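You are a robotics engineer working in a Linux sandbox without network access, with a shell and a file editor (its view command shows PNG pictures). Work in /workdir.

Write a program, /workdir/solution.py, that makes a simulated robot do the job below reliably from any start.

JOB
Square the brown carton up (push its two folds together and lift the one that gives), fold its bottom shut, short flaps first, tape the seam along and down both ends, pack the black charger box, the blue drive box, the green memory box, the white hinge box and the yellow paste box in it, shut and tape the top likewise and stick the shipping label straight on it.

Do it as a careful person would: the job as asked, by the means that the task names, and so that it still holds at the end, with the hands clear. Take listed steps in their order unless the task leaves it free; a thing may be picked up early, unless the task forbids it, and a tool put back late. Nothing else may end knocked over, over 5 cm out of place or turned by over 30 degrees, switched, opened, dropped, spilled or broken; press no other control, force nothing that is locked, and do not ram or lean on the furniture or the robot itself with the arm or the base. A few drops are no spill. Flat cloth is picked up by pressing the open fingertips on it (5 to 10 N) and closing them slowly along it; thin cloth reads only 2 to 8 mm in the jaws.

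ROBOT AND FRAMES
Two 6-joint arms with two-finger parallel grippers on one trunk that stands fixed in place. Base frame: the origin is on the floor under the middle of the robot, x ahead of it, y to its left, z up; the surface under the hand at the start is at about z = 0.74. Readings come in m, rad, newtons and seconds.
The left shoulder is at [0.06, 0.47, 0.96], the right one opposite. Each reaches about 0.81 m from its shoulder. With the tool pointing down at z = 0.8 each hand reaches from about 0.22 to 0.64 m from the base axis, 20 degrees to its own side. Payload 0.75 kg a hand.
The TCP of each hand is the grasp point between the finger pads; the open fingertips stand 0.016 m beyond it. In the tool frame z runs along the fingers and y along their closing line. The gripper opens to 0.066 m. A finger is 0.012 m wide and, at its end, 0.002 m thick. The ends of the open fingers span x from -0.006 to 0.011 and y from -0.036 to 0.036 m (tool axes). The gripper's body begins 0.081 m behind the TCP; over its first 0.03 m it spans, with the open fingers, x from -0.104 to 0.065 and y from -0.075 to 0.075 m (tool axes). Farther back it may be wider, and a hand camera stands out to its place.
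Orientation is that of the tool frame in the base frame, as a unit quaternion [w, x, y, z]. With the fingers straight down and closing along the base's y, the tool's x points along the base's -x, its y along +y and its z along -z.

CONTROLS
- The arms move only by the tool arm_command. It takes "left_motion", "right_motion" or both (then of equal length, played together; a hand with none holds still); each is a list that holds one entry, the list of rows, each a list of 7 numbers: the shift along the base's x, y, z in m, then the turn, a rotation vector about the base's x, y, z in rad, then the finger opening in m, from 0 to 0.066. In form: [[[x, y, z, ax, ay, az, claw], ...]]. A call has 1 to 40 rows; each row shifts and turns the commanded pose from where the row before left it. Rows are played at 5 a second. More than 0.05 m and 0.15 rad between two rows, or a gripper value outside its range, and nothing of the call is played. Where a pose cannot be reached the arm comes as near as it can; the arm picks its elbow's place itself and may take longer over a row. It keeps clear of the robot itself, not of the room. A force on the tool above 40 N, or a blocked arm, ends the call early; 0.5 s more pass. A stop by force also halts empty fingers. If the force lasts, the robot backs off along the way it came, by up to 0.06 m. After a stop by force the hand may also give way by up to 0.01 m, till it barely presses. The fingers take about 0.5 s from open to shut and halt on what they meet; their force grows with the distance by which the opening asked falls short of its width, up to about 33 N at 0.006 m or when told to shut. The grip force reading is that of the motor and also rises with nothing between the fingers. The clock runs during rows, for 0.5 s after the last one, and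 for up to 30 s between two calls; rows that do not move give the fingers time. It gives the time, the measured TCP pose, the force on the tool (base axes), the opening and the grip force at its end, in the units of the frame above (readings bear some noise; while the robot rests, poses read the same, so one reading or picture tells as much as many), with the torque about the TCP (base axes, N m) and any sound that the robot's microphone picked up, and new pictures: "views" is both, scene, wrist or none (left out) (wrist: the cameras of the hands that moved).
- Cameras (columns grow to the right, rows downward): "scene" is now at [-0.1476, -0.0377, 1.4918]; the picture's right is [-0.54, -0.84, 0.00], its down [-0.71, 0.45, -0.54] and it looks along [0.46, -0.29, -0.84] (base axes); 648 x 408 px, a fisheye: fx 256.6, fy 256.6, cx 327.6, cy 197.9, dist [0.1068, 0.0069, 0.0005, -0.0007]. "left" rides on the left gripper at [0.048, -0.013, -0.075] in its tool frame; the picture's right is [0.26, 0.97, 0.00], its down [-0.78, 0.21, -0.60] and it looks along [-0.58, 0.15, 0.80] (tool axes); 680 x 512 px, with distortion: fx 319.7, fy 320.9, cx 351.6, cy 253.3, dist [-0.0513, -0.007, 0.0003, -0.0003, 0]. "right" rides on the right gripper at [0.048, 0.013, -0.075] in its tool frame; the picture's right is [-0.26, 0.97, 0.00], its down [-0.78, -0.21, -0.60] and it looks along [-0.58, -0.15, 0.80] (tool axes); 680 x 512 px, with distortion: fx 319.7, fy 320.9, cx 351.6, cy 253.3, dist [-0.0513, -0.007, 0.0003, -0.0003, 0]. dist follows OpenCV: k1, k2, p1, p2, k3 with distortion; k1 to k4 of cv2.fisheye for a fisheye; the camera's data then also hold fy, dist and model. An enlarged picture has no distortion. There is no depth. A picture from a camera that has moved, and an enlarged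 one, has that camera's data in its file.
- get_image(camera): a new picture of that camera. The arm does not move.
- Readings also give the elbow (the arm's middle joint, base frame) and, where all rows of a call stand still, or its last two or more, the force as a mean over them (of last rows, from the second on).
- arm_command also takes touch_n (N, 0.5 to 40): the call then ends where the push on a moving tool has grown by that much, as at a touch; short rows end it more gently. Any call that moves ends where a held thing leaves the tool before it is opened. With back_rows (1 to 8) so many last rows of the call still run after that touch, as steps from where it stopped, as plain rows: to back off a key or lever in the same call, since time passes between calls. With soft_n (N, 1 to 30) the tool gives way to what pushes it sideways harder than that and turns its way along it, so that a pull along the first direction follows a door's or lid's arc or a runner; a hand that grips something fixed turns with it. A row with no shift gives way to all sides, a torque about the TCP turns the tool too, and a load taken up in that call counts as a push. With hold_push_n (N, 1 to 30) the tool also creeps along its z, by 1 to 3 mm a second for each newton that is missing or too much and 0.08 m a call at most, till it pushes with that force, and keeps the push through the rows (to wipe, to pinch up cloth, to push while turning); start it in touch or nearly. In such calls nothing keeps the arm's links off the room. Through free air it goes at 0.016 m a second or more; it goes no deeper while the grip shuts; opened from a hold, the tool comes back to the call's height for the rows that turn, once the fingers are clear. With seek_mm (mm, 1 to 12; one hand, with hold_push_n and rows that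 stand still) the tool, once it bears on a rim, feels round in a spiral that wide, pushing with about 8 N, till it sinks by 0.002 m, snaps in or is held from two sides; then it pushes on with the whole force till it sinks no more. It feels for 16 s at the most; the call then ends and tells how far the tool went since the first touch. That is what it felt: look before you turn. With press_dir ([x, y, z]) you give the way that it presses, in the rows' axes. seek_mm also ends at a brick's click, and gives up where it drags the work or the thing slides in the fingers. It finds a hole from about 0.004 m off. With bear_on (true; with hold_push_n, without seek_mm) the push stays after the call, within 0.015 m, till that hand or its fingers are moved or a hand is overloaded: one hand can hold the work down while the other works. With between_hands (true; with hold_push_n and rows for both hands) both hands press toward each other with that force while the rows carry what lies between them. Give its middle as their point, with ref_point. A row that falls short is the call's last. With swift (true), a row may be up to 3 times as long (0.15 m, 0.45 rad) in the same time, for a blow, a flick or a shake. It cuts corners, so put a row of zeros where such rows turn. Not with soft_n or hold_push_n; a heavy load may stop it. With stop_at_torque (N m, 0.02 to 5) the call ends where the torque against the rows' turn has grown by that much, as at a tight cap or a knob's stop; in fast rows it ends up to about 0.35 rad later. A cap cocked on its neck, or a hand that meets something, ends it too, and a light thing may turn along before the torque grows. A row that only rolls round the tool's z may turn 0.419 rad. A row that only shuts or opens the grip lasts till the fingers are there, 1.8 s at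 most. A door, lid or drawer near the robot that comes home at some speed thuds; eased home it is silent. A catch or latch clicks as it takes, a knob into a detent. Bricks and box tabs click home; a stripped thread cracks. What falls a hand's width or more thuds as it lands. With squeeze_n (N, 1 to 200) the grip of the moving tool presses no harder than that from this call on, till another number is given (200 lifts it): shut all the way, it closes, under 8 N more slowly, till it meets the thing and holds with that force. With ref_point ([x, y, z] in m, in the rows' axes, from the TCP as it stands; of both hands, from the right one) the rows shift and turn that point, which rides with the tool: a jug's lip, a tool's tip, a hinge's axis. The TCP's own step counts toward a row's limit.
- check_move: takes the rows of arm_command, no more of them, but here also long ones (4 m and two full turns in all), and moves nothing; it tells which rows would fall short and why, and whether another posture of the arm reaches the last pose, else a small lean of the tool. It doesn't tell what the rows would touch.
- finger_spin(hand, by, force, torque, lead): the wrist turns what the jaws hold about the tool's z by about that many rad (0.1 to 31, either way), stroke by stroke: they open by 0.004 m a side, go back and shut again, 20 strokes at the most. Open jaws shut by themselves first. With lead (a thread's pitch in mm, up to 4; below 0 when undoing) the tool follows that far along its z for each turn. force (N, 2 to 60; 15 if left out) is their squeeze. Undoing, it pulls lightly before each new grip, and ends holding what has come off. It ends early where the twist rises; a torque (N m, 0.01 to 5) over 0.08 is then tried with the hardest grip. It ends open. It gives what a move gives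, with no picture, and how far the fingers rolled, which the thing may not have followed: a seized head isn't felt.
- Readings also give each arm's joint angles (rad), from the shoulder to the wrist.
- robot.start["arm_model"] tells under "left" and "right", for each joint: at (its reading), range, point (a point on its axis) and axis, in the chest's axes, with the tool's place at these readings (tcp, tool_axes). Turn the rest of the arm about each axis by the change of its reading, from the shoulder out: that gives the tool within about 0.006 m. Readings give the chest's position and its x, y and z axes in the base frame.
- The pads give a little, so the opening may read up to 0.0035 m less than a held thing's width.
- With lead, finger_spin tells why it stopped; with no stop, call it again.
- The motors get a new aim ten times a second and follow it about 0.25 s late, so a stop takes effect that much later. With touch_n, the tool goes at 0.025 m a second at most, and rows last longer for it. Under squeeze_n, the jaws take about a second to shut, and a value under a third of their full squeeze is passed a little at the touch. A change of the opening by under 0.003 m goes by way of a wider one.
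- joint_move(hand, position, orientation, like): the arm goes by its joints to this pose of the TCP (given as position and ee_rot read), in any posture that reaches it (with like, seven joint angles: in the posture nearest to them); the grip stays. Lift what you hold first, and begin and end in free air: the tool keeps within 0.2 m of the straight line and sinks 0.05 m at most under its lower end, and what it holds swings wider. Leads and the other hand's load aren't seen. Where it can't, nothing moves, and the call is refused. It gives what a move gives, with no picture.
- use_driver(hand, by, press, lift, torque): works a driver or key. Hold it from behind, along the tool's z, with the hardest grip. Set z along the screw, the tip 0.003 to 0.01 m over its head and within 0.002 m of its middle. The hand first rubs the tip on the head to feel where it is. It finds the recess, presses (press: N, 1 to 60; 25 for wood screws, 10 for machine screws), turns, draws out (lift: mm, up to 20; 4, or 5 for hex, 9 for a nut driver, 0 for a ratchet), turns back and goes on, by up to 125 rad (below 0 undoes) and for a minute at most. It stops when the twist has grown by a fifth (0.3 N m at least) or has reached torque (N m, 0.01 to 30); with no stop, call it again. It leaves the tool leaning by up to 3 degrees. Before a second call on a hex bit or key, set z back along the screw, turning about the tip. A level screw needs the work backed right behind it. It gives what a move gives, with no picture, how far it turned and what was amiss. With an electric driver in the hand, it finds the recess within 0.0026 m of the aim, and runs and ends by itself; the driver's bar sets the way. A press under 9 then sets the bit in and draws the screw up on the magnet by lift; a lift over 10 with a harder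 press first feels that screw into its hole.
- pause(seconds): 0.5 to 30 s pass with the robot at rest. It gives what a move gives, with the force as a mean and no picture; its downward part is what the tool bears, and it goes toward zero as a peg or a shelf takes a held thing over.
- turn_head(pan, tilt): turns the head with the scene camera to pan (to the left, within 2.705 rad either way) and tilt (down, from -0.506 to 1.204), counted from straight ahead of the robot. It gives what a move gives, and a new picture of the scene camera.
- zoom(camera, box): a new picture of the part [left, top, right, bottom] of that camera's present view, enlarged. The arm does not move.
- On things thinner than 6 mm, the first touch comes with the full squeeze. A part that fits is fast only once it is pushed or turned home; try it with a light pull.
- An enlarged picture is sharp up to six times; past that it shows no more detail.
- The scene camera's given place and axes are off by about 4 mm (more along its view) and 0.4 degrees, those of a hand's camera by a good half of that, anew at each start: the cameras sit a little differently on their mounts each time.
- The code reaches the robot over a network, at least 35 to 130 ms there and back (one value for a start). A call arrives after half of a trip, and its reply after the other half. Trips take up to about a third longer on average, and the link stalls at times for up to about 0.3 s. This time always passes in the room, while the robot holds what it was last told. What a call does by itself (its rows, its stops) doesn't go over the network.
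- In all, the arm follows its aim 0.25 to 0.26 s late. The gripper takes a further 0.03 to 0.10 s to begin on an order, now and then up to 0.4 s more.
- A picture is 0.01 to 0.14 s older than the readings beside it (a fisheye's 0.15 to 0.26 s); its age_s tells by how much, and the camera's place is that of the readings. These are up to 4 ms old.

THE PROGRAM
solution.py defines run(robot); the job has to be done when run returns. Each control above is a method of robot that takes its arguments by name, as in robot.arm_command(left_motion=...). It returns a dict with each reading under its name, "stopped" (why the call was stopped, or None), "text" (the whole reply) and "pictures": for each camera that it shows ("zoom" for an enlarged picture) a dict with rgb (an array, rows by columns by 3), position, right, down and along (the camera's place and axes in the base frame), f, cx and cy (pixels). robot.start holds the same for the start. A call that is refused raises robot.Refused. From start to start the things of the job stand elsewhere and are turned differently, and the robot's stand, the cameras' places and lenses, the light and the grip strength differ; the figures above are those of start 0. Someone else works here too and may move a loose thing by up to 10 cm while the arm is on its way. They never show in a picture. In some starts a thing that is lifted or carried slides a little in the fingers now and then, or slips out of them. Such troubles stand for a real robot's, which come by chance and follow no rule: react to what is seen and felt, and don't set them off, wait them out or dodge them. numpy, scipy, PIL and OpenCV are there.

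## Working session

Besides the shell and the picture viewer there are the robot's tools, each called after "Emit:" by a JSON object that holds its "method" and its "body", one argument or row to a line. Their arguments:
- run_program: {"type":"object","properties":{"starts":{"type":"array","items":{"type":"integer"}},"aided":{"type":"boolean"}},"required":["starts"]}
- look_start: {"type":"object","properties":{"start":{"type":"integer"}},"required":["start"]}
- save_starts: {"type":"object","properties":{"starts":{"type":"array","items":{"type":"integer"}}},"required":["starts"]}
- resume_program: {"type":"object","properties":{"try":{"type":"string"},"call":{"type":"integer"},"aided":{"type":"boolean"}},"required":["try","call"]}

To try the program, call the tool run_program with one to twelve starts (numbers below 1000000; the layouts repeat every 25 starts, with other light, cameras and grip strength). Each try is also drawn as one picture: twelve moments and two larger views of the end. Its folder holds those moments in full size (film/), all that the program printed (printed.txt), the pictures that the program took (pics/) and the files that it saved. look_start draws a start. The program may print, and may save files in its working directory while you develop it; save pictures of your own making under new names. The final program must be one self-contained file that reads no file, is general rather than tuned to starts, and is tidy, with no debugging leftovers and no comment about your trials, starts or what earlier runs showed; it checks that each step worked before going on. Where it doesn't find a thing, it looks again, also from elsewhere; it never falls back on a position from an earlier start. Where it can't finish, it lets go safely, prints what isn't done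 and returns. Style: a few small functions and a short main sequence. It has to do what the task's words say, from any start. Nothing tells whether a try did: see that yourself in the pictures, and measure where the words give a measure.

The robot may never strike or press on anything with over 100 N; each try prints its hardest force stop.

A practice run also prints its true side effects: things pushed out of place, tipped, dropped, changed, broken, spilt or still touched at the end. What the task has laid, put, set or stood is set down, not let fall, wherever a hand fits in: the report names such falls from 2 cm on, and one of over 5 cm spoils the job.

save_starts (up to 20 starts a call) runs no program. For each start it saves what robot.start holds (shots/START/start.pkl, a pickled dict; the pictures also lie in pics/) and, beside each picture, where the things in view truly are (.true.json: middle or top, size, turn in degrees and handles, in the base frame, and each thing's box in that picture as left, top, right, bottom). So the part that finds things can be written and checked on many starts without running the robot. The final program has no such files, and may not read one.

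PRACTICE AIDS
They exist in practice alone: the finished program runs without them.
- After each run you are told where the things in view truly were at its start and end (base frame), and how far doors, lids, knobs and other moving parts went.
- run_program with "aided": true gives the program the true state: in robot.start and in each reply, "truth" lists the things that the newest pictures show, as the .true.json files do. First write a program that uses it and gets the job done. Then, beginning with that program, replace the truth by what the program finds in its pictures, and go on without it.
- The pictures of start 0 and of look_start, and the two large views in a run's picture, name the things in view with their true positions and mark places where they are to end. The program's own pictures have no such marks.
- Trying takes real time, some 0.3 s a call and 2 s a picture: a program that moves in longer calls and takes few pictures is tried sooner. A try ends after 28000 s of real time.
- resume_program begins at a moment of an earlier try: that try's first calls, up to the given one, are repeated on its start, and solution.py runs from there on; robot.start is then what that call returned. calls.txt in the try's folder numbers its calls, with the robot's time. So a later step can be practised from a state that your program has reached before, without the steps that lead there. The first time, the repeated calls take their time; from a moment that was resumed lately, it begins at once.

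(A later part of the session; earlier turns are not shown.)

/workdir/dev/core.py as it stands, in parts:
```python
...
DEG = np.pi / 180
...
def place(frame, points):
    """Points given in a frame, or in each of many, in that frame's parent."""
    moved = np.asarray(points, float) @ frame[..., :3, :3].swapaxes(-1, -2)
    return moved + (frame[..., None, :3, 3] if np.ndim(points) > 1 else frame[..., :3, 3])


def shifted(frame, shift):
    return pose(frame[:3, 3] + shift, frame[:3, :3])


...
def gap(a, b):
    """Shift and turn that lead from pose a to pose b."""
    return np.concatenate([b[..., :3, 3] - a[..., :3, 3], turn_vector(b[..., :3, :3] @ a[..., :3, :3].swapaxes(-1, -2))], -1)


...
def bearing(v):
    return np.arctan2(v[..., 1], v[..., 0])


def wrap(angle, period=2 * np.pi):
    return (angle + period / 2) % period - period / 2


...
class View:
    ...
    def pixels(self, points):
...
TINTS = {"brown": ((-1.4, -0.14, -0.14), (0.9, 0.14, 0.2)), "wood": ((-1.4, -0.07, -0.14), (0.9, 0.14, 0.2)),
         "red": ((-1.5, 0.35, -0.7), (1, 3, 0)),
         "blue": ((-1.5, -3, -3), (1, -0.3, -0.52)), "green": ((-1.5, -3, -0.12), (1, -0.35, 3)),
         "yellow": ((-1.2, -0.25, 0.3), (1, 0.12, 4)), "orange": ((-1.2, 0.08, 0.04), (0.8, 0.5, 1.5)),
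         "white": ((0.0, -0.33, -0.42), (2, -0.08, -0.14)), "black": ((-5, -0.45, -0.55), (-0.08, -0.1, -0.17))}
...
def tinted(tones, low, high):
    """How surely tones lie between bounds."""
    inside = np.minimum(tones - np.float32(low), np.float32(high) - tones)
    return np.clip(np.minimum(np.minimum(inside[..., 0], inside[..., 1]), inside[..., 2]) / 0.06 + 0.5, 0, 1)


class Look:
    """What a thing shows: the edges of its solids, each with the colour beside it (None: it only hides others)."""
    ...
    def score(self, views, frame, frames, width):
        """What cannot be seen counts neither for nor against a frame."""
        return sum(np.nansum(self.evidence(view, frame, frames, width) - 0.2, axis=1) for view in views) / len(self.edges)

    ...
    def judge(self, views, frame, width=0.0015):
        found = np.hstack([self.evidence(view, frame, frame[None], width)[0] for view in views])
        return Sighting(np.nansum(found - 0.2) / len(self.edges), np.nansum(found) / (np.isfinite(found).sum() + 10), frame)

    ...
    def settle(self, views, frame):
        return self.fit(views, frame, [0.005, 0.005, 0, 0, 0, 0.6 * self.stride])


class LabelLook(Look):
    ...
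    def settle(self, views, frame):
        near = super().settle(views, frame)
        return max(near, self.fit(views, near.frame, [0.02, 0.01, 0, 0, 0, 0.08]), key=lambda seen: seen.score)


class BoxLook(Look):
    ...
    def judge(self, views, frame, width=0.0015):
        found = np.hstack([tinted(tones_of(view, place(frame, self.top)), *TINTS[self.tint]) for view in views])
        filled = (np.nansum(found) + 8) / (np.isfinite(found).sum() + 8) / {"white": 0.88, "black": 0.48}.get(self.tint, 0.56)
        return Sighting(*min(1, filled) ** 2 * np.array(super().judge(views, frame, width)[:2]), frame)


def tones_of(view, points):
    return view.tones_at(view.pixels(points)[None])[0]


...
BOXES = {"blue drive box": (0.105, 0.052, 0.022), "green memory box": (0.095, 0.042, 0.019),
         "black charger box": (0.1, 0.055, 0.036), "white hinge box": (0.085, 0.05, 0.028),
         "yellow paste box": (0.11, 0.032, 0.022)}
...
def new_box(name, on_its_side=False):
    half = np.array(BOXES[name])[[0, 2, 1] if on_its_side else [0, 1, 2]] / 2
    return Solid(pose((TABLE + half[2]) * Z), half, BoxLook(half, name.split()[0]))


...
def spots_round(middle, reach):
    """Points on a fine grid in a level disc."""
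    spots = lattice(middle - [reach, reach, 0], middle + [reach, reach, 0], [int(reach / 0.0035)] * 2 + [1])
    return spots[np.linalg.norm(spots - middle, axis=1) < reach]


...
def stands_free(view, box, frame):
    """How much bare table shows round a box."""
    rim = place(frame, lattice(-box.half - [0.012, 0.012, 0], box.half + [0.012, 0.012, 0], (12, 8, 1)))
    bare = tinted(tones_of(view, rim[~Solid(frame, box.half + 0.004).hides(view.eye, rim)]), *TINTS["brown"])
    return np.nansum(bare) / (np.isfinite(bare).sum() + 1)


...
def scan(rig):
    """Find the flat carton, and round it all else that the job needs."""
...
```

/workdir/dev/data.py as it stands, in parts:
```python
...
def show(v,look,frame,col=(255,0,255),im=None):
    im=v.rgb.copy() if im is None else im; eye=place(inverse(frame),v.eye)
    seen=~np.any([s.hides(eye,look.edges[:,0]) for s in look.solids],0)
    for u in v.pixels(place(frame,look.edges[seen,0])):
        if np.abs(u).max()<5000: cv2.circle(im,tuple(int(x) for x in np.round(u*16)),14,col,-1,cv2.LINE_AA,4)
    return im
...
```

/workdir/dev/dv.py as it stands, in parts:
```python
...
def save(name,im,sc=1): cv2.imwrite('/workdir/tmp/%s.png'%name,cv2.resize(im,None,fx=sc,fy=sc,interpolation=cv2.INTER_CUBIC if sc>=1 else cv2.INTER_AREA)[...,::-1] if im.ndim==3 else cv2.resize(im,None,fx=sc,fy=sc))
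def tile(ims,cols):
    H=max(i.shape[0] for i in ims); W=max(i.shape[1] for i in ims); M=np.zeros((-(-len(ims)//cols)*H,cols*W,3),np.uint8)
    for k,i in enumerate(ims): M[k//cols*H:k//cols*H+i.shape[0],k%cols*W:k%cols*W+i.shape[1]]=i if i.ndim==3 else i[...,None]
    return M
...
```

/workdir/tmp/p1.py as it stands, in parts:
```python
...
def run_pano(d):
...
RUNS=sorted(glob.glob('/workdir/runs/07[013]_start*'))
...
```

```bash
cd /workdir && cat tmp/p1.py && cat > tmp/p8.py <<'E'
import sys; sys.path.insert(0,'/workdir/tmp')
from p1 import *
import dv
def one(d,name='black charger box'):
    v,F=run_pano('/workdir/runs/'+d)
    rig=type('R',(),{})(); rig.world={}; rig.panorama=lambda:v; dv.note=lambda *a:None; dv.locate=lambda r,n:None
    orig=Look.search
    def search(self,views,spots,yaws,count=4):
        out=list(orig(self,views,spots,yaws,count))
        if isinstance(self,BoxLook) and self.tint=='black':
            box=new_box(name)
            for s in out+[self.settle(views,F[name])]:
                found=np.hstack([tinted(tones_of(view, place(s.frame, self.top)), *TINTS[self.tint]) for view in views])
                print(np.round(s.frame[:2,3],3),round(bearing(s.frame[:3,0])/DEG),'score %.3f share %.2f free %.2f fill %.2f n %d err %.0f'%(s.score,s.share,stands_free(views[0],box,s.frame),np.nanmean(found),np.isfinite(found).sum(),1000*np.linalg.norm((s.frame-F[name])[:2,3])))
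            print(np.linalg.norm((spots-F[name][:3,3])[:,:2],axis=1).min())
        return out
    Look.search=search
    scan(rig); Look.search=orig
    print(F[name][:3,3],bearing(F[name][:3,0])/DEG)
for d in sys.argv[1:]: one(d)
E
OMP_NUM_THREADS=1 python3 tmp/p8.py 071_start49 073_start59
```

```text
"""panorama of a run, rebuilt from its pics"""
import sys; sys.path.insert(0,'/workdir/dev')
from data import *
def run_pano(d):
    p='/workdir/tmp/rp_%s.pkl'%os.path.basename(d)
    if not os.path.exists(p):
        rig=thaw(d+'/ck_%d.pkl'%min(int(f.split('_')[-1][:-4]) for f in glob.glob(d+'/ck_*.pkl')))
        z=sorted(glob.glob(d+'/pics/*_zoom.png'))[5:13]; it=iter(z)
        for a in rig.arms: a.joints=a.plan=PARKED.copy()
        def call(control,**k):
            f=next(it); j=json.load(open(f[:-4]+'.json')); j['rgb']=cv2.imread(f)[...,::-1]; return {'pictures':{'zoom':j}}
        rig.call=call; v=rig.panorama(); pickle.dump(pack_view(v),open(p,'wb'))
    v=unpack_view(pickle.load(open(p,'rb'))); v.arm=None
    return v,true_frames(layout_truth(int(d.split('start')[1])))
RUNS=sorted(glob.glob('/workdir/runs/07[013]_start*'))
if __name__=='__main__':
    ims=[]
    for a in sys.argv[2:]:
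        v,F=run_pano('/workdir/runs/'+a); n=[k for k in BOXES if k.startswith(sys.argv[1])][0]
        im=v.rgb.copy(); u=v.pixels(F[n][:3,3]).astype(int); 
        for m in (im,show(v,new_box(n).look,F[n])):
            c=np.pad(m,((100,100),(100,100),(0,0)))[u[1]:u[1]+200,u[0]:u[0]+200][::-1,::-1]; ims.append(cv2.resize(c,None,fx=2,fy=2))
        print(a,new_box(n).look.settle([v],F[n])[:2])
    save('a',tile(ims,4))
[ 0.837 -0.073] -8 score 0.073 share 0.25 free 0.58 fill 0.99 n 72 err 637
[ 0.842 -0.06 ] -26 score 0.138 share 0.33 free 0.40 fill 0.98 n 72 err 638
[ 0.814 -0.065] -90 score 0.185 share 0.38 free 0.70 fill 0.90 n 72 err 612
[0.254 0.081] -89 score 0.028 share 0.09 free 0.89 fill 0.19 n 72 err 35
[ 0.794 -0.043] 0 score 0.190 share 0.38 free 0.52 fill 1.00 n 72 err 587
[ 0.858 -0.067] 36 score 0.100 share 0.29 free 0.23 fill 0.94 n 71 err 655
[0.21  0.077] -88 score 0.135 share 0.45 free 0.76 fill 0.49 n 48 err 10
[0.21  0.077] 91 score 0.137 share 0.46 free 0.76 fill 0.50 n 48 err 9
[0.193 0.098] -12 score 0.091 share 0.38 free 0.00 fill 0.64 n 28 err 33
[0.262 0.11 ] 30 score 0.029 share 0.10 free 0.46 fill 0.19 n 66 err 54
[0.212 0.077] -89 score 0.105 share 0.38 free 0.67 fill 0.55 n 48 err 7
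0.0036076422310717493
[0.219 0.078 0.758] -89.99999999999999
[0.366 0.092] -87 score 0.100 share 0.22 free 0.63 fill 0.31 n 72 err 21
[0.373 0.084] 59 score 0.046 share 0.11 free 0.64 fill 0.20 n 72 err 28
[0.38  0.104] -9 score 0.105 share 0.26 free 0.40 fill 0.34 n 69 err 38
[0.368 0.093] -87 score 0.096 share 0.20 free 0.63 fill 0.28 n 72 err 23
[ 0.211 -0.423] -90 score 0.133 share 0.45 free 0.00 fill 1.00 n 48 err 530
[0.285 0.104] -9 score 0.054 share 0.16 free 0.27 fill 0.30 n 72 err 62
[0.376 0.086] -41 score 0.067 share 0.21 free 0.50 fill 0.34 n 64 err 31
[0.367 0.096] -81 score 0.112 share 0.28 free 0.59 fill 0.37 n 72 err 23
[0.376 0.074] 4 score 0.138 share 0.32 free 0.68 fill 0.34 n 63 err 35
[0.384 0.115] 19 score 0.051 share 0.14 free 0.45 fill 0.25 n 71 err 46
[0.367 0.093] -88 score 0.103 share 0.22 free 0.63 fill 0.29 n 72 err 22
0.00053894447980895
[0.345 0.09  0.758] -87.0
```

```bash
cd /workdir && python3 tmp/p1.py black 071_start49 073_start59 070_start6 070_start10 && python3 - <<'E'
import sys; sys.path.insert(0,'/workdir/tmp')
from p1 import *
v,F=run_pano('/workdir/runs/071_start49')
cv2.imwrite('/workdir/tmp/b.png',cv2.resize(np.uint8(v.rgb[::-1,::-1,::-1]),None,fx=0.7,fy=0.7))
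E
```

```text
071_start49 (np.float64(0.10484565794467926), np.float64(0.38250435420445034))
073_start59 (np.float64(0.12500830622623715), np.float64(0.25259227213594315))
070_start6 (np.float64(0.19588406383991241), np.float64(0.3952960695539202))
070_start10 (np.float64(0.15162000060081482), np.float64(0.3447085516793387))
```

View /workdir/tmp/a.png

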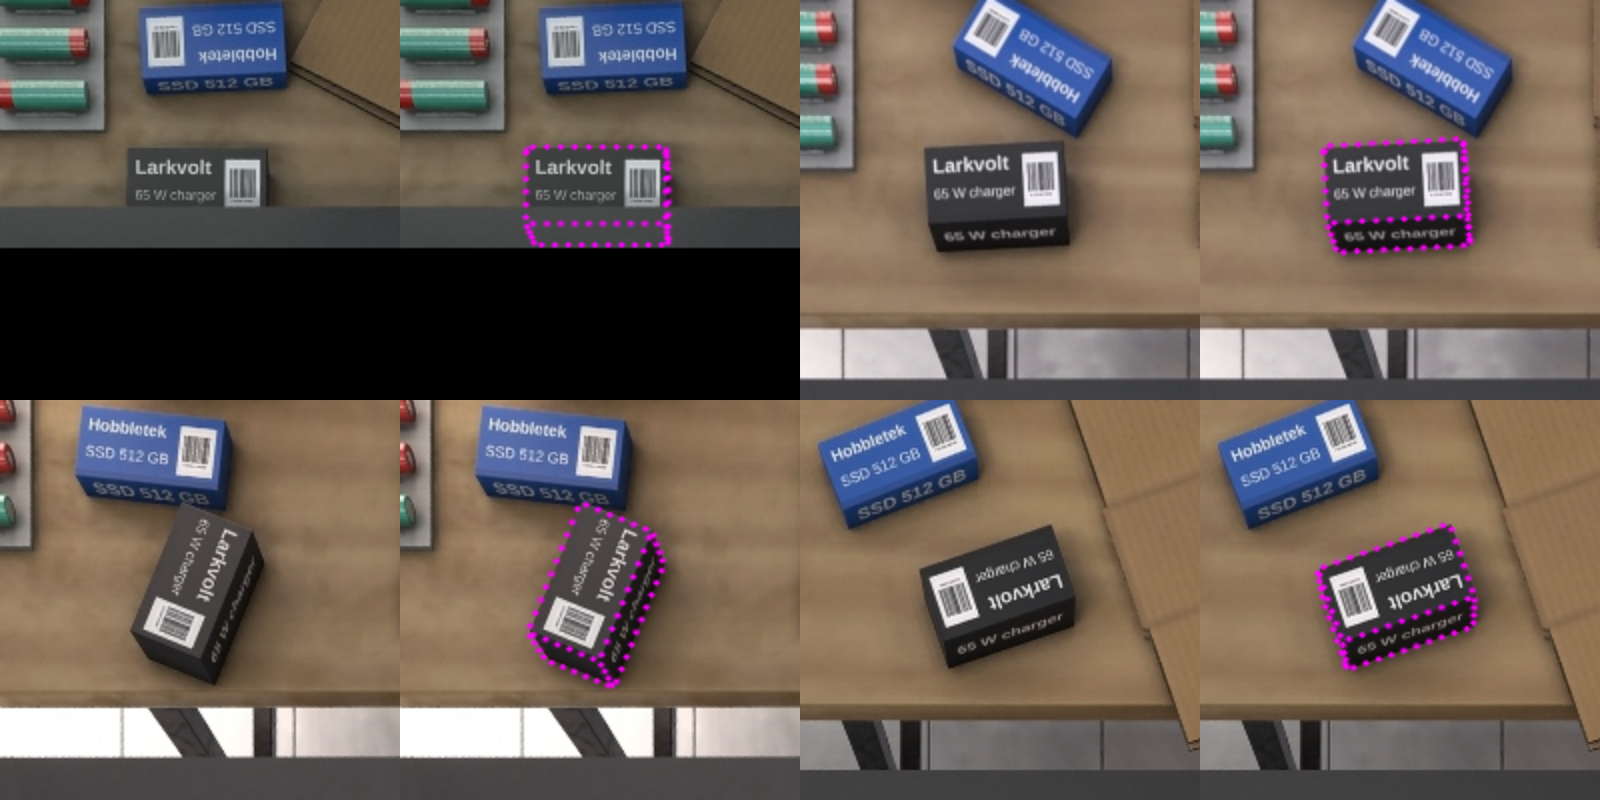

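View /workdir/tmp/b.png

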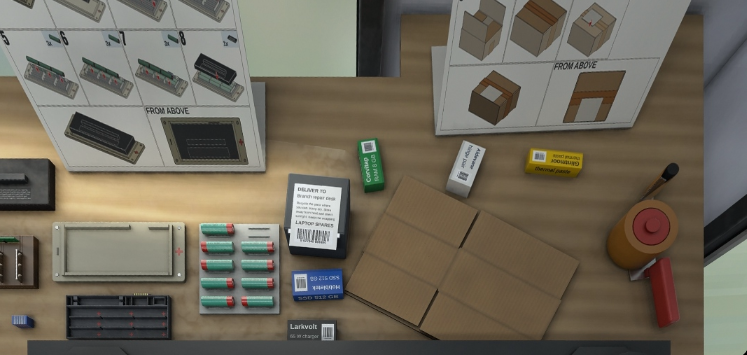

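```bash
cd /workdir && cat > tmp/p9.py <<'E'
import sys; sys.path.insert(0,'/workdir/tmp')
from p1 import *
import dv
mx=0
for d in RUNS:
    v,F=run_pano(d); n='black charger box'; lk=new_box(n).look
    t=tones_of(v,place(F[n],lk.top)); t=t[np.isfinite(t[:,0])]; t=t[t[:,0]<np.percentile(t[:,0],55)]
    r=max(min(np.linalg.norm((F[b][:2,3]-[.06,s*.47])) for s in (1,-1)) for b in BOXES)
    print(d[-11:],np.round(np.median(t,0),2),np.round(t.std(0),2),'reach %.2f'%r, 'xmax %.2f'%max(F[b][0,3] for b in BOXES))
E
python3 tmp/p9.py; sed -n 150,237p src/10_geometry.py
```

```text
070_start10 [-0.74 -0.18 -0.31] [0.12 0.01 0.01] reach 0.69 xmax 0.68
070_start12 [-0.69 -0.2  -0.32] [0.08 0.02 0.01] reach 0.70 xmax 0.63
070_start14 [-0.68 -0.21 -0.32] [0.1  0.01 0.01] reach 0.67 xmax 0.64
070_start18 [-0.69 -0.2  -0.3 ] [0.11 0.01 0.01] reach 0.68 xmax 0.63
070_start19 [-0.64 -0.21 -0.32] [0.08 0.01 0.01] reach 0.71 xmax 0.67
/070_start2 [-0.57 -0.2  -0.3 ] [0.07 0.01 0.01] reach 0.66 xmax 0.62
070_start20 [-0.78 -0.23 -0.33] [0.11 0.02 0.01] reach 0.70 xmax 0.64
070_start21 [-0.66 -0.19 -0.31] [0.09 0.02 0.01] reach 0.70 xmax 0.62
070_start24 [-0.67 -0.18 -0.27] [0.14 0.01 0.01] reach 0.68 xmax 0.59
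/070_start3 [-0.78 -0.21 -0.34] [0.12 0.01 0.02] reach 0.68 xmax 0.62
/070_start5 [-0.64 -0.17 -0.27] [0.1  0.01 0.01] reach 0.67 xmax 0.64
/070_start6 [-0.36 -0.15 -0.28] [0.06 0.01 0.01] reach 0.72 xmax 0.72
071_start30 [-0.72 -0.23 -0.34] [0.1  0.01 0.02] reach 0.67 xmax 0.64
071_start32 [-0.77 -0.21 -0.34] [0.09 0.01 0.01] reach 0.70 xmax 0.67
071_start33 [-0.53 -0.2  -0.32] [0.12 0.02 0.01] reach 0.70 xmax 0.58
071_start36 [-0.69 -0.22 -0.33] [0.08 0.01 0.01] reach 0.70 xmax 0.63
071_start37 [-0.78 -0.21 -0.32] [0.11 0.02 0.02] reach 0.70 xmax 0.63
071_start39 [-0.6  -0.19 -0.31] [0.09 0.01 0.01] reach 0.67 xmax 0.64
071_start44 [-0.71 -0.22 -0.34] [0.12 0.01 0.01] reach 0.71 xmax 0.67
071_start45 [-0.57 -0.16 -0.31] [0.06 0.01 0.01] reach 0.70 xmax 0.64
071_start46 [-0.44 -0.19 -0.32] [0.07 0.01 0.01] reach 0.70 xmax 0.62
071_start47 [-0.6  -0.22 -0.33] [0.1  0.02 0.01] reach 0.71 xmax 0.72
071_start48 [-0.67 -0.19 -0.28] [0.11 0.01 0.01] reach 0.65 xmax 0.60
071_start49 [-0.35 -0.18 -0.28] [0.05 0.01 0.  ] reach 0.68 xmax 0.59
073_start51 [-0.54 -0.16 -0.29] [0.05 0.01 0.02] reach 0.66 xmax 0.67
073_start56 [-0.6  -0.2  -0.31] [0.1  0.01 0.01] reach 0.72 xmax 0.72
073_start58 [-0.87 -0.22 -0.35] [0.15 0.02 0.01] reach 0.70 xmax 0.58
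073_start59 [-0.57 -0.17 -0.27] [0.09 0.   0.01] reach 0.70 xmax 0.69
073_start61 [-0.79 -0.22 -0.33] [0.1  0.02 0.01] reach 0.70 xmax 0.63
073_start63 [-0.73 -0.2  -0.3 ] [0.09 0.01 0.01] reach 0.69 xmax 0.60
073_start64 [-0.57 -0.2  -0.32] [0.08 0.01 0.02] reach 0.67 xmax 0.64
073_start66 [-0.6  -0.18 -0.28] [0.13 0.02 0.01] reach 0.64 xmax 0.60
073_start69 [-0.59 -0.24 -0.34] [0.12 0.01 0.01] reach 0.71 xmax 0.67
073_start71 [-0.79 -0.2  -0.32] [0.1  0.02 0.02] reach 0.70 xmax 0.62
073_start72 [-0.6  -0.21 -0.33] [0.1  0.01 0.02] reach 0.71 xmax 0.72
073_start73 [-0.68 -0.16 -0.28] [0.08 0.01 0.01] reach 0.65 xmax 0.60
    def edges(self, step):
        """Pairs of points a millimetre apart along its edges."""
        ends = [(a, b) for a, b in itertools.combinations(block(0, self.half), 2) if (a != b).sum() == 1]
        points = [[a + (b - a) * (k + 0.5) / count + shift * unit(b - a) for shift in (0, 0.001)] for a, b in ends
                  for count in [round(np.linalg.norm(b - a) / step)] for k in range(count)]
        return place(self.frame, points)


class Disc(Solid):
    """A flat round face."""

    def __init__(self, middle, radius):
        super().__init__(pose(middle), [0.8 * radius, 0.8 * radius, 0.001])
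        self.radius = radius

    def edges(self, step):
        return np.stack([ring(self.middle, self.radius, 32, shift / self.radius) for shift in (0, 0.001)], 1)


class View:
    """A picture with its lens and its camera's pose."""

    def __init__(self, picture):
        self.rgb = np.ascontiguousarray(picture["rgb"])
        self.model = picture.get("model")
        self.dist = np.array(picture["dist"], float) if self.model else np.zeros(5)
        self.focal = np.array([picture["f"], picture.get("fy", picture["f"])], float)
        self.centre = np.array([picture["cx"], picture["cy"]], float)
        axes = Rotation.from_matrix(np.c_[picture["right"], picture["down"], picture["along"]])
        self.told = pose(picture["position"], axes.as_matrix())
        self.pose, self.balance, self.blind = self.told, 0, []

    @property
    def eye(self):
        return self.pose[:3, 3]

    def pixels(self, points):
        local = place(inverse(self.pose), points)
        flat = local[..., :2] / np.maximum(local[..., 2:], 1e-3)
        r2, k = (flat ** 2).sum(-1, keepdims=True) + 1e-12, self.dist
        if self.model == "fisheye":
            a = np.arctan(np.sqrt(r2))
            flat = flat * a * (1 + k[0] * a ** 2 + k[1] * a ** 4 + k[2] * a ** 6 + k[3] * a ** 8) / np.sqrt(r2)
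        else:
            r2 = np.minimum(r2, 3.0)
            flat = flat * (1 + k[0] * r2 + k[1] * r2 ** 2)
        return flat * self.focal + self.centre

    def slopes(self, pixels):
        """Undistorted picture coordinates at unit depth."""
        flat = ((np.asarray(pixels, float) - self.centre) / self.focal).reshape(-1, 1, 2)
        undo = cv2.fisheye.undistortPoints if self.model == "fisheye" else cv2.undistortPoints
        return undo(flat, np.eye(3), self.dist).reshape(np.shape(pixels))

    def rays(self, pixels):
        flat = self.slopes(pixels)
        return unit(np.concatenate([flat, np.ones_like(flat[..., :1])], -1) @ self.pose[:3, :3].T)

    def at_height(self, pixels, height):
        rays = self.rays(pixels)
        return self.eye + rays * (height - self.eye[2]) / rays[..., 2:]

    def shows(self, points, margin=2):
        pixels = self.pixels(points)
        inside = (pixels > margin) & (pixels < np.array(self.rgb.shape[1::-1]) - 1 - margin)
        return inside.all(-1) & (place(inverse(self.pose), points)[..., 2] > 0.02)

    def sample(self, points, image=None):
        """The picture's values at a two-dimensional array of points."""
        pixels = self.pixels(points).astype(np.float32)
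        return cv2.remap(self.rgb if image is None else image, pixels, None, cv2.INTER_LINEAR)

    def tones(self):
        """Lightness, red over green and green over blue, as logarithms, against the table's; unknown where blind."""
        logs = np.log(cv2.GaussianBlur(self.rgb.astype(np.float32), (0, 0), 1) + 4)
        tones = logs @ np.float32([[1 / 3, 1, 0], [1 / 3, -1, 1], [1 / 3, 0, -1]]) - np.float32(self.balance)
        for points in self.blind:
            self.hide(points, tones)
        return tones

    def hide(self, points, tones=None):
        """Make the part of the picture that these points span unknown."""
        outline = cv2.convexHull(self.pixels(points).astype(np.int32))
        cv2.fillConvexPoly(self.tones if tones is None else tones, outline, (np.nan,) * 3)

    def tones_at(self, pixels):
        return cv2.remap(self.tones, pixels.astype(np.float32), None, cv2.INTER_LINEAR, borderValue=(np.nan,) * 3)
```

```bash
cd /workdir && cat > tmp/p10.py <<'E'
import sys; sys.path.insert(0,'/workdir/tmp')
from p1 import *
n='black charger box'; lk=new_box(n).look
ims=[]
for d in sys.argv[1:]:
    v,F=run_pano('/workdir/runs/'+d)
    for dx in (-.01,-.005,0,.005,.01,.015,.02,.025):
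        f=shifted(F[n],[dx,0,0]); print(dx,np.round(lk.judge([v],f)[:2],2),np.round(Look.judge(lk,[v],f)[:2],2),np.round(lk.score([v],f,f[None],.005),2))
    u=v.pixels(F[n][:3,3]).astype(int)
    for m in (v.rgb,np.uint8(np.nan_to_num(tinted(v.tones,*TINTS['black']))[...,None].repeat(3,2)*255),show(v,lk,F[n])):
        c=np.pad(m,((100,100),(100,100),(0,0)))[u[1]:u[1]+200,u[0]:u[0]+200][::-1,::-1]; ims.append(cv2.resize(c,None,fx=2,fy=2))
save('a',tile(ims,3))
E
python3 tmp/p10.py 073_start59 073_start66
```

```text
-0.01 [0.09 0.28] [0.09 0.28] [0.15]
-0.005 [0.09 0.27] [0.09 0.27] [0.17]
0 [0.07 0.26] [0.07 0.26] [0.26]
0.005 [0.09 0.27] [0.09 0.27] [0.25]
0.01 [0.08 0.26] [0.08 0.26] [0.23]
0.015 [0.1  0.23] [0.15 0.34] [0.27]
0.02 [0.08 0.23] [0.1  0.28] [0.24]
0.025 [0.07 0.2 ] [0.1  0.28] [0.26]
-0.01 [0.04 0.21] [0.04 0.21] [0.09]
-0.005 [0.05 0.23] [0.05 0.23] [0.09]
0 [0.07 0.26] [0.07 0.26] [0.19]
0.005 [0.   0.17] [0.   0.17] [0.24]
0.01 [0.07 0.25] [0.07 0.25] [0.14]
0.015 [0.01 0.18] [0.01 0.18] [0.14]
0.02 [0.04 0.15] [0.06 0.24] [0.13]
0.025 [0.02 0.19] [0.02 0.19] [0.1]
```

View /workdir/tmp/a.png

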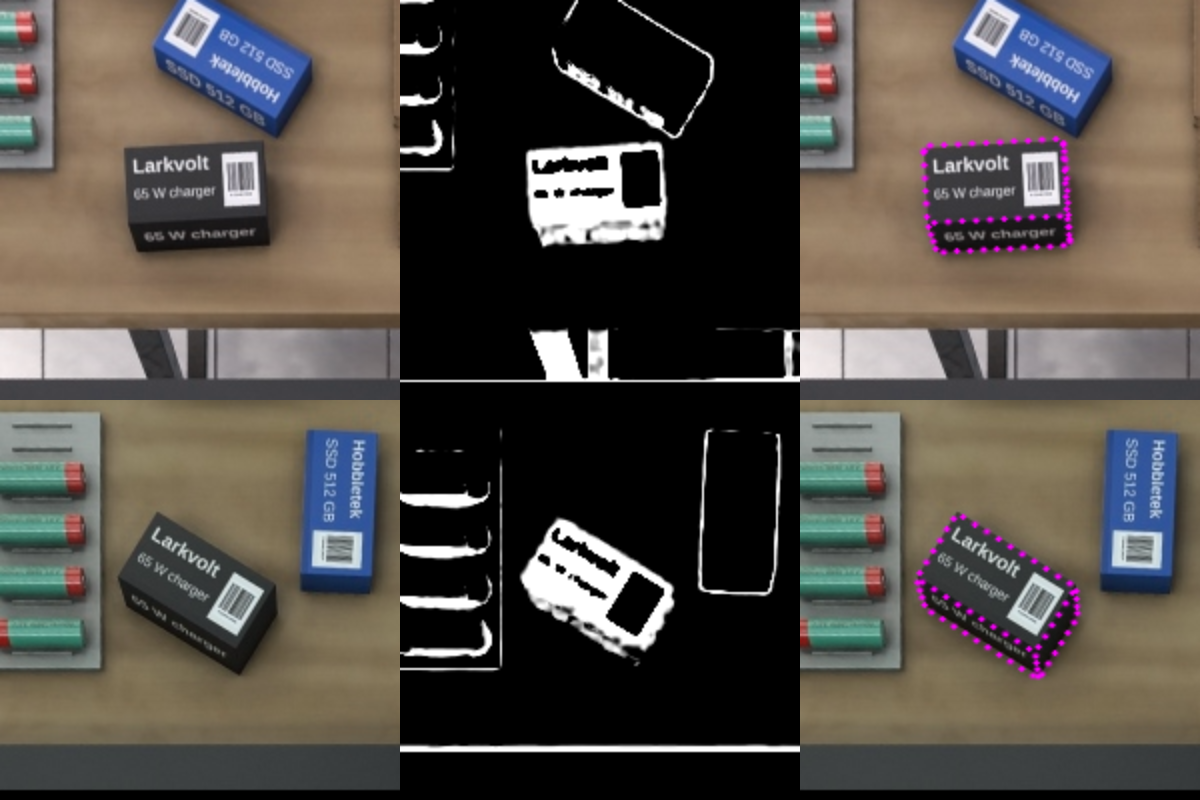

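```bash
cd /workdir && sed -n 1,200p dev/truthsense.py && cat > tmp/p11.py <<'E'
import sys; sys.path.insert(0,'/workdir/tmp')
from p1 import *
import multiprocessing as mp
n='black charger box'
V={'old':TINTS['black'],'a':((-5,-.45,-.55),(-.15,-.04,-.07)),'b':((-5,-.45,-.55),(-.2,.03,.03)),'c':((-5,-.45,-.55),(-.1,-.02,-.04))}
def one(d):
    v,F=run_pano(d); s=d[-11:]; R=[]
    for k,b in V.items():
        lk=new_box(n).look; lk.bounds[:]=np.float32(b)
        best=max(lk.search([v],spots_round(F[n][:3,3],.07),(-np.pi/2,np.pi/2),4),key=lambda s:s.score)
        g=gap(F[n],best.frame); R.append((best.score,best.share,np.linalg.norm(g[:2])*1000,abs(wrap(g[5],np.pi))/DEG))
        s+='  %s %.2f %.2f %2.0f %2.0f'%(k,*R[-1])
    return s,R
with mp.Pool(2) as p:
    A=[]
    for s,R in p.imap(one,RUNS): print(s,flush=True); A.append(R)
print(np.round(np.mean(A,0),2))
E
OMP_NUM_THREADS=1 python3 tmp/p11.py
```

```text
def layout_truth(i):
    import json; d={}
    for c in ['scene','left','right']:
        for t in json.load(open(f'/workdir/shots/{i%25}/pics/000_{c}.true.json'))['things']: d[t['name']]=t
    return {**json.load(open('/workdir/dev/extra_truth.json'))[str(i%25)],**d}
def pack_view(v):
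    d={k:x for k,x in v.__dict__.items() if k not in('rgb','tones','arm')}; d['arm']=v.arm and v.arm.name
    d['jpg']=cv2.imencode('.jpg',v.rgb,[1,97])[1]; d['mask']=cv2.imencode('.png',np.isnan(v.tones[...,0]).astype(np.uint8))[1]; return d
def unpack_view(d,mask=True):
    v=View.__new__(View); v.__dict__.update(d); v.rgb=cv2.imdecode(d['jpg'],1)
    if mask: v.tones[cv2.imdecode(d['mask'],0)>0]=np.nan
    return v
def true_frame(rig,name,guess):
    f=getattr(rig,'fresh',{})
    if name in BOXES and name in f:
        t=f[name]; a=bearing(guess[:3,0]); return level(*t['centre'],a+wrap(t['yaw']*DEG-a,np.pi))
    if name=='tape gun' and 'red tape gun' in f: t=f['red tape gun']; return level(*t['centre'][:2],TABLE,t['yaw']*DEG)
    if name=='label feeder' and 'shipping label' in f: t=f['shipping label']; return level(*t['centre'],(t['yaw']+90)*DEG)@pose(-LABEL_SEAT)
    if name=='held gun' and 'red tape gun' in f: return truegun(rig,guess@pose(ROLLER))@pose(-ROLLER)
    if name=='carton' and 'brown carton' in f:
        c=rig.world['carton']; B,a=truebox(rig); y=unit(B[:3,0]*[1,1,0]); y*=np.sign(y@guess[:3,1]); F=level(B[0,3],B[1,3],TABLE,bearing(y)-np.pi/2)
        if c.tumbles==0: F=level(*f['brown carton']['centre'][:2],TABLE,bearing(y)-np.pi/2)
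        return F
@contextlib.contextmanager
def hush():
    global note; n=note; note=lambda *a:0
    try: yield
    finally: note=n
def witness(rig,name,s,views):
    with hush():
        try: F=true_frame(rig,name,s.frame)
        except Exception: F=None
    P=pose(ROLLER) if name=='held gun' else np.eye(4); old=rig.right.pose@inverse(rig.right.hold) if name=='held gun' else rig.world[name].frame
    fmt=lambda g:'%.0f %.0f %.0f %.1f'%(*g[:3]*1000,np.linalg.norm(g[3:])/DEG)
    note('SEE',name.split()[0],''.join(v.arm.name[0] if v.arm else 'h' for v in views),'%.2f %.2f'%s[:2],'moved',fmt(gap(old@P,s.frame@P)),'err',fmt(gap(F@P,s.frame@P)) if F is not None else '?',
         *(['lean',rig.world['carton'].lean,angles(rig)] if name=='carton' else []))
    rig.seen=getattr(rig,'seen',0)+1
    keep('see%d_%s'%(rig.seen,name.split()[0]),dict(name=name,s=s,views=[pack_view(v) for v in views],true=F,old=old,thing=rig.world.get(name) if name=='carton' else None,hold=getattr(rig.right,'hold',None)))
def probe(rig,c):
    R=rig.right; want=inverse(c.lid)@R.goal@inverse(R.hold)@pose(ROLLER); got=inverse(c.lid)@R.pose@inverse(R.hold)@pose(ROLLER)
    note('ROLL want',np.round(want[:3,3]*1000),'got',np.round(got[:3,3]*1000),'w%.1f'%(R.width*1000),'T%.2f'%(getattr(rig,'torque',Z)@c.lid[:3,0]),rig.heard.replace('heard: ',' ')[-40:])
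def job(rig,first=0,last=99):
    for k,(what,step) in list(enumerate(steps()))[first:last]:
        note('STEP',k,what); rig.step=k
        persist(rig,lambda rig:step(rig,rig.world['carton']))
        c=rig.world['carton']; snap(rig,'step%02d'%k,c.corners); rig.step=k+1; checkpoint(rig)
def run(robot):
    try: main(robot); print('END')
    except Exception as e:
        note(traceback.format_exc()); print('ERR step',getattr(_RIG,'step',-1),'call',getattr(_RIG,'calls',0),str(e)[:100],[f.name for f in traceback.extract_tb(e.__traceback__)][-4:])
070_start10  old 0.15 0.34  4  1  a 0.29 0.51  1  0  b 0.45 0.69  1  1  c 0.37 0.59  1  0
070_start12  old 0.15 0.34  2  0  a 0.32 0.53  2  0  b 0.44 0.67  1  0  c 0.38 0.61  1  1
070_start14  old 0.16 0.40  1  1  a 0.26 0.55  3  1  b 0.30 0.61  1  1  c 0.29 0.59  2  0
070_start18  old 0.15 0.35  2  1  a 0.31 0.52  1  0  b 0.40 0.63  2  1  c 0.36 0.58  1  0
070_start19  old 0.19 0.39  2  0  a 0.37 0.60  1  0  b 0.44 0.68  1  0  c 0.41 0.64  1  0
/070_start2  old 0.16 0.35 27 37  a 0.32 0.53  2  0  b 0.44 0.67  1  0  c 0.37 0.60  2  0
070_start20  old 0.19 0.38 22  1  a 0.29 0.50  0  1  b 0.46 0.69  1  0  c 0.36 0.59  1  1
070_start21  old 0.16 0.37  1  1  a 0.33 0.58  2  0  b 0.39 0.66  1  1  c 0.36 0.63  3  0
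070_start24  old 0.06 0.14 38  2  a 0.07 0.14 37  3  b 0.07 0.14 37  3  c 0.07 0.14 37  2
/070_start3  old 0.19 0.39 17  5  a 0.32 0.53  1  0  b 0.45 0.68  1  0  c 0.39 0.61  1  0
/070_start5  old 0.12 0.31  8  7  a 0.32 0.53  1  0  b 0.41 0.63  1  0  c 0.36 0.58  1  0
/070_start6  old 0.20 0.40 10  3  a 0.33 0.55  3  1  b 0.44 0.67  2  0  c 0.39 0.62  2  0
071_start30  old 0.18 0.37  2  2  a 0.34 0.55  1  0  b 0.42 0.65  1  0  c 0.39 0.61  1  0
071_start32  old 0.13 0.32  9  2  a 0.31 0.52  2  1  b 0.44 0.67  0  1  c 0.38 0.61  1  1
071_start33  old 0.19 0.47  2  1  a 0.26 0.59  2  1  b 0.26 0.59  2  1  c 0.26 0.59  2  1
071_start36  old 0.21 0.41 10  0  a 0.34 0.56  2  0  b 0.46 0.70  1  0  c 0.41 0.64  2  0
071_start37  old 0.14 0.33  2  1  a 0.26 0.46  2  0  b 0.41 0.65  0  0  c 0.33 0.55  1  2
071_start39  old 0.16 0.40  0  1  a 0.27 0.56  2  0  b 0.30 0.61  1  1  c 0.29 0.59  2  0
071_start44  old 0.18 0.38  1  0  a 0.39 0.61  3  0  b 0.44 0.67  2  0  c 0.41 0.64  3  0
071_start45  old 0.18 0.35 21  1  a 0.27 0.48  1  1  b 0.44 0.68  2  0  c 0.33 0.55  1  0
071_start46  old 0.20 0.41  2  0  a 0.27 0.51  4  0  b 0.40 0.61  2  1  c 0.31 0.54  4  0
071_start47  old 0.21 0.41  2  1  a 0.31 0.52  2  0  b 0.44 0.68  1  0  c 0.36 0.58  2  0
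071_start48  old 0.11 0.30 47 39  a 0.22 0.51  2  1  b 0.28 0.59  2  1  c 0.25 0.54  3  1
071_start49  old 0.14 0.46  9  1  a 0.16 0.47  1  0  b 0.16 0.48  1  1  c 0.16 0.49  1  0
073_start51  old 0.16 0.36  3  0  a 0.24 0.46  2  0  b 0.41 0.67  2  0  c 0.29 0.51  1  0
073_start56  old 0.20 0.40 11  6  a 0.33 0.55  4  0  b 0.43 0.67  2  0  c 0.39 0.62  4  0
073_start58  old 0.17 0.44  2  1  a 0.24 0.55  3  1  b 0.27 0.60  3  0  c 0.27 0.59  2  0
073_start59  old 0.12 0.25 22  2  a 0.29 0.50  1  0  b 0.44 0.67  1  0  c 0.36 0.57  1  1
073_start61  old 0.07 0.21 45 48  a 0.30 0.52  1  0  b 0.45 0.69  0  0  c 0.37 0.59  0  0
073_start63  old 0.19 0.39  1  1  a 0.35 0.56  3  0  b 0.42 0.65  2  1  c 0.39 0.62  3  0
073_start64  old 0.19 0.47  2  1  a 0.26 0.55  2  0  b 0.27 0.59  2  1  c 0.27 0.57  2  1
073_start66  old 0.11 0.29 36 21  a 0.26 0.47  4  1  b 0.43 0.67  2  1  c 0.34 0.56  4  0
073_start69  old 0.24 0.44  2  0  a 0.37 0.59  4  0  b 0.45 0.68  2  0  c 0.40 0.63  4  0
073_start71  old 0.14 0.35  1  1  a 0.33 0.53  2  2  b 0.40 0.67  1  0  c 0.33 0.58  2  2
073_start72  old 0.20 0.40  1  0  a 0.31 0.52  2  0  b 0.44 0.67  1  0  c 0.38 0.60  2  0
073_start73  old 0.08 0.29  3  4  a 0.22 0.51  1  2  b 0.29 0.60  1  1  c 0.26 0.56  1  0
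[[ 0.16  0.36 10.24  5.33]
 [ 0.29  0.52  2.94  0.55]
 [ 0.39  0.63  2.3   0.55]
 [ 0.33  0.58  2.83  0.52]]
```

```bash
cd /workdir && sed -e "s/^n='black charger box'/n='white hinge box'/" -e "s/^V=.*/V={'old':TINTS['white'],'a':((-.05,-.33,-.42),(2,-.04,-.07)),'b':((.0,-.33,-.42),(2,0,0)),'c':((-.25,-.33,-.42),(2,-.05,-.1))}/" tmp/p11.py > tmp/p12.py && OMP_NUM_THREADS=1 python3 tmp/p12.py
```

```text
070_start10  old 0.28 0.47  2  0  a 0.29 0.48  1  0  b 0.28 0.48  2  0  c 0.31 0.50  1  1
070_start12  old 0.23 0.42  1  1  a 0.26 0.45  1  0  b 0.23 0.42  1  0  c 0.31 0.51  1  0
070_start14  old 0.27 0.47  2  0  a 0.29 0.48  1  1  b 0.27 0.47  2  0  c 0.31 0.50  1  2
070_start18  old 0.12 0.22 21 11  a 0.28 0.48  1  1  b 0.27 0.46  2  2  c 0.37 0.57  2  0
070_start19  old 0.32 0.52  1  0  a 0.35 0.55  2  0  b 0.33 0.53  2  0  c 0.43 0.64  1  0
/070_start2  old 0.29 0.48  2  0  a 0.30 0.49  1  1  b 0.29 0.48  2  0  c 0.42 0.61  1  0
070_start20  old 0.29 0.48  2  2  a 0.36 0.57  2  1  b 0.30 0.49  2  1  c 0.42 0.63  1  1
070_start21  old 0.38 0.57  2  0  a 0.39 0.58  1  0  b 0.38 0.57  2  0  c 0.46 0.66  2  1
070_start24  old 0.32 0.51  2  1  a 0.33 0.52  2  1  b 0.32 0.51  2  1  c 0.39 0.58  2  1
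/070_start3  old 0.28 0.48  1  1  a 0.30 0.49  1  2  b 0.28 0.48  1  1  c 0.39 0.59  1  0
/070_start5  old 0.30 0.49  1  0  a 0.34 0.54  3  0  b 0.33 0.53  3  0  c 0.35 0.55  3  1
/070_start6  old 0.27 0.46  1  1  a 0.31 0.50  1  0  b 0.27 0.46  1  1  c 0.35 0.55  2  1
071_start30  old 0.31 0.51  0  0  a 0.34 0.54  2  0  b 0.34 0.54  2  0  c 0.35 0.55  1  1
071_start32  old 0.29 0.49  1  0  a 0.30 0.50  0  0  b 0.29 0.49  1  0  c 0.31 0.51  1  0
071_start33  old 0.35 0.54  3  0  a 0.41 0.60  4  1  b 0.36 0.55  4  1  c 0.44 0.64  2  1
071_start36  old 0.29 0.48  3  0  a 0.30 0.50  2  0  b 0.29 0.48  3  0  c 0.32 0.52  3  1
071_start37  old 0.27 0.47  2  1  a 0.29 0.49  1  1  b 0.27 0.47  2  1  c 0.31 0.51  1  1
071_start39  old 0.28 0.47  1  0  a 0.30 0.49  1  1  b 0.28 0.48  1  0  c 0.30 0.50  1  2
071_start44  old 0.31 0.51  4  0  a 0.36 0.56  5  0  b 0.31 0.51  4  0  c 0.43 0.64  3  0
071_start45  old 0.33 0.53  1  0  a 0.40 0.61  1  1  b 0.36 0.57  2  1  c 0.42 0.63  0  1
071_start46  old 0.36 0.55  4  0  a 0.38 0.57  3  0  b 0.37 0.56  4  1  c 0.46 0.65  4  1
071_start47  old 0.27 0.45  3  1  a 0.28 0.46  3  0  b 0.28 0.46  3  0  c 0.29 0.47  3  0
071_start48  old 0.30 0.50  1  0  a 0.34 0.54  2  0  b 0.31 0.50  1  0  c 0.43 0.63  1  0
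071_start49  old 0.36 0.56  1  1  a 0.37 0.56  0  1  b 0.37 0.56  1  1  c 0.46 0.66  1  0
073_start51  old 0.20 0.39  2  1  a 0.22 0.40  2  1  b 0.21 0.40  2  1  c 0.32 0.52  2  0
073_start56  old 0.32 0.52  2  1  a 0.34 0.54  2  1  b 0.33 0.53  2  1  c 0.35 0.55  2  1
073_start58  old 0.29 0.47  3  0  a 0.31 0.50  4  1  b 0.29 0.47  3  0  c 0.44 0.63  4  1
073_start59  old 0.31 0.50  3  0  a 0.37 0.56  0  1  b 0.34 0.52  0  0  c 0.43 0.62  0  0
073_start61  old 0.30 0.49  2  0  a 0.30 0.50  1  0  b 0.30 0.49  2  0  c 0.35 0.55  3  0
073_start63  old 0.34 0.53  4  0  a 0.40 0.60  4  1  b 0.37 0.56  5  1  c 0.43 0.62  2  0
073_start64  old 0.27 0.47  1  0  a 0.29 0.48  1  1  b 0.27 0.47  1  0  c 0.30 0.50  1  2
073_start66  old 0.35 0.55  4  1  a 0.36 0.56  3  1  b 0.36 0.56  4  1  c 0.42 0.62  4  1
073_start69  old 0.30 0.50  4  1  a 0.33 0.53  4  0  b 0.31 0.50  4  0  c 0.43 0.64  4  0
073_start71  old 0.37 0.56  2  0  a 0.38 0.57  2  0  b 0.37 0.56  1  0  c 0.46 0.65  2  1
073_start72  old 0.28 0.46  4  0  a 0.28 0.47  5  0  b 0.28 0.47  5  0  c 0.29 0.48  5  0
073_start73  old 0.31 0.50  0  0  a 0.32 0.52  0  0  b 0.32 0.51  0  0  c 0.43 0.63  0  1
[[0.3  0.49 2.55 0.71]
 [0.33 0.52 1.97 0.62]
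 [0.31 0.5  2.17 0.57]
 [0.38 0.58 1.88 0.65]]
```

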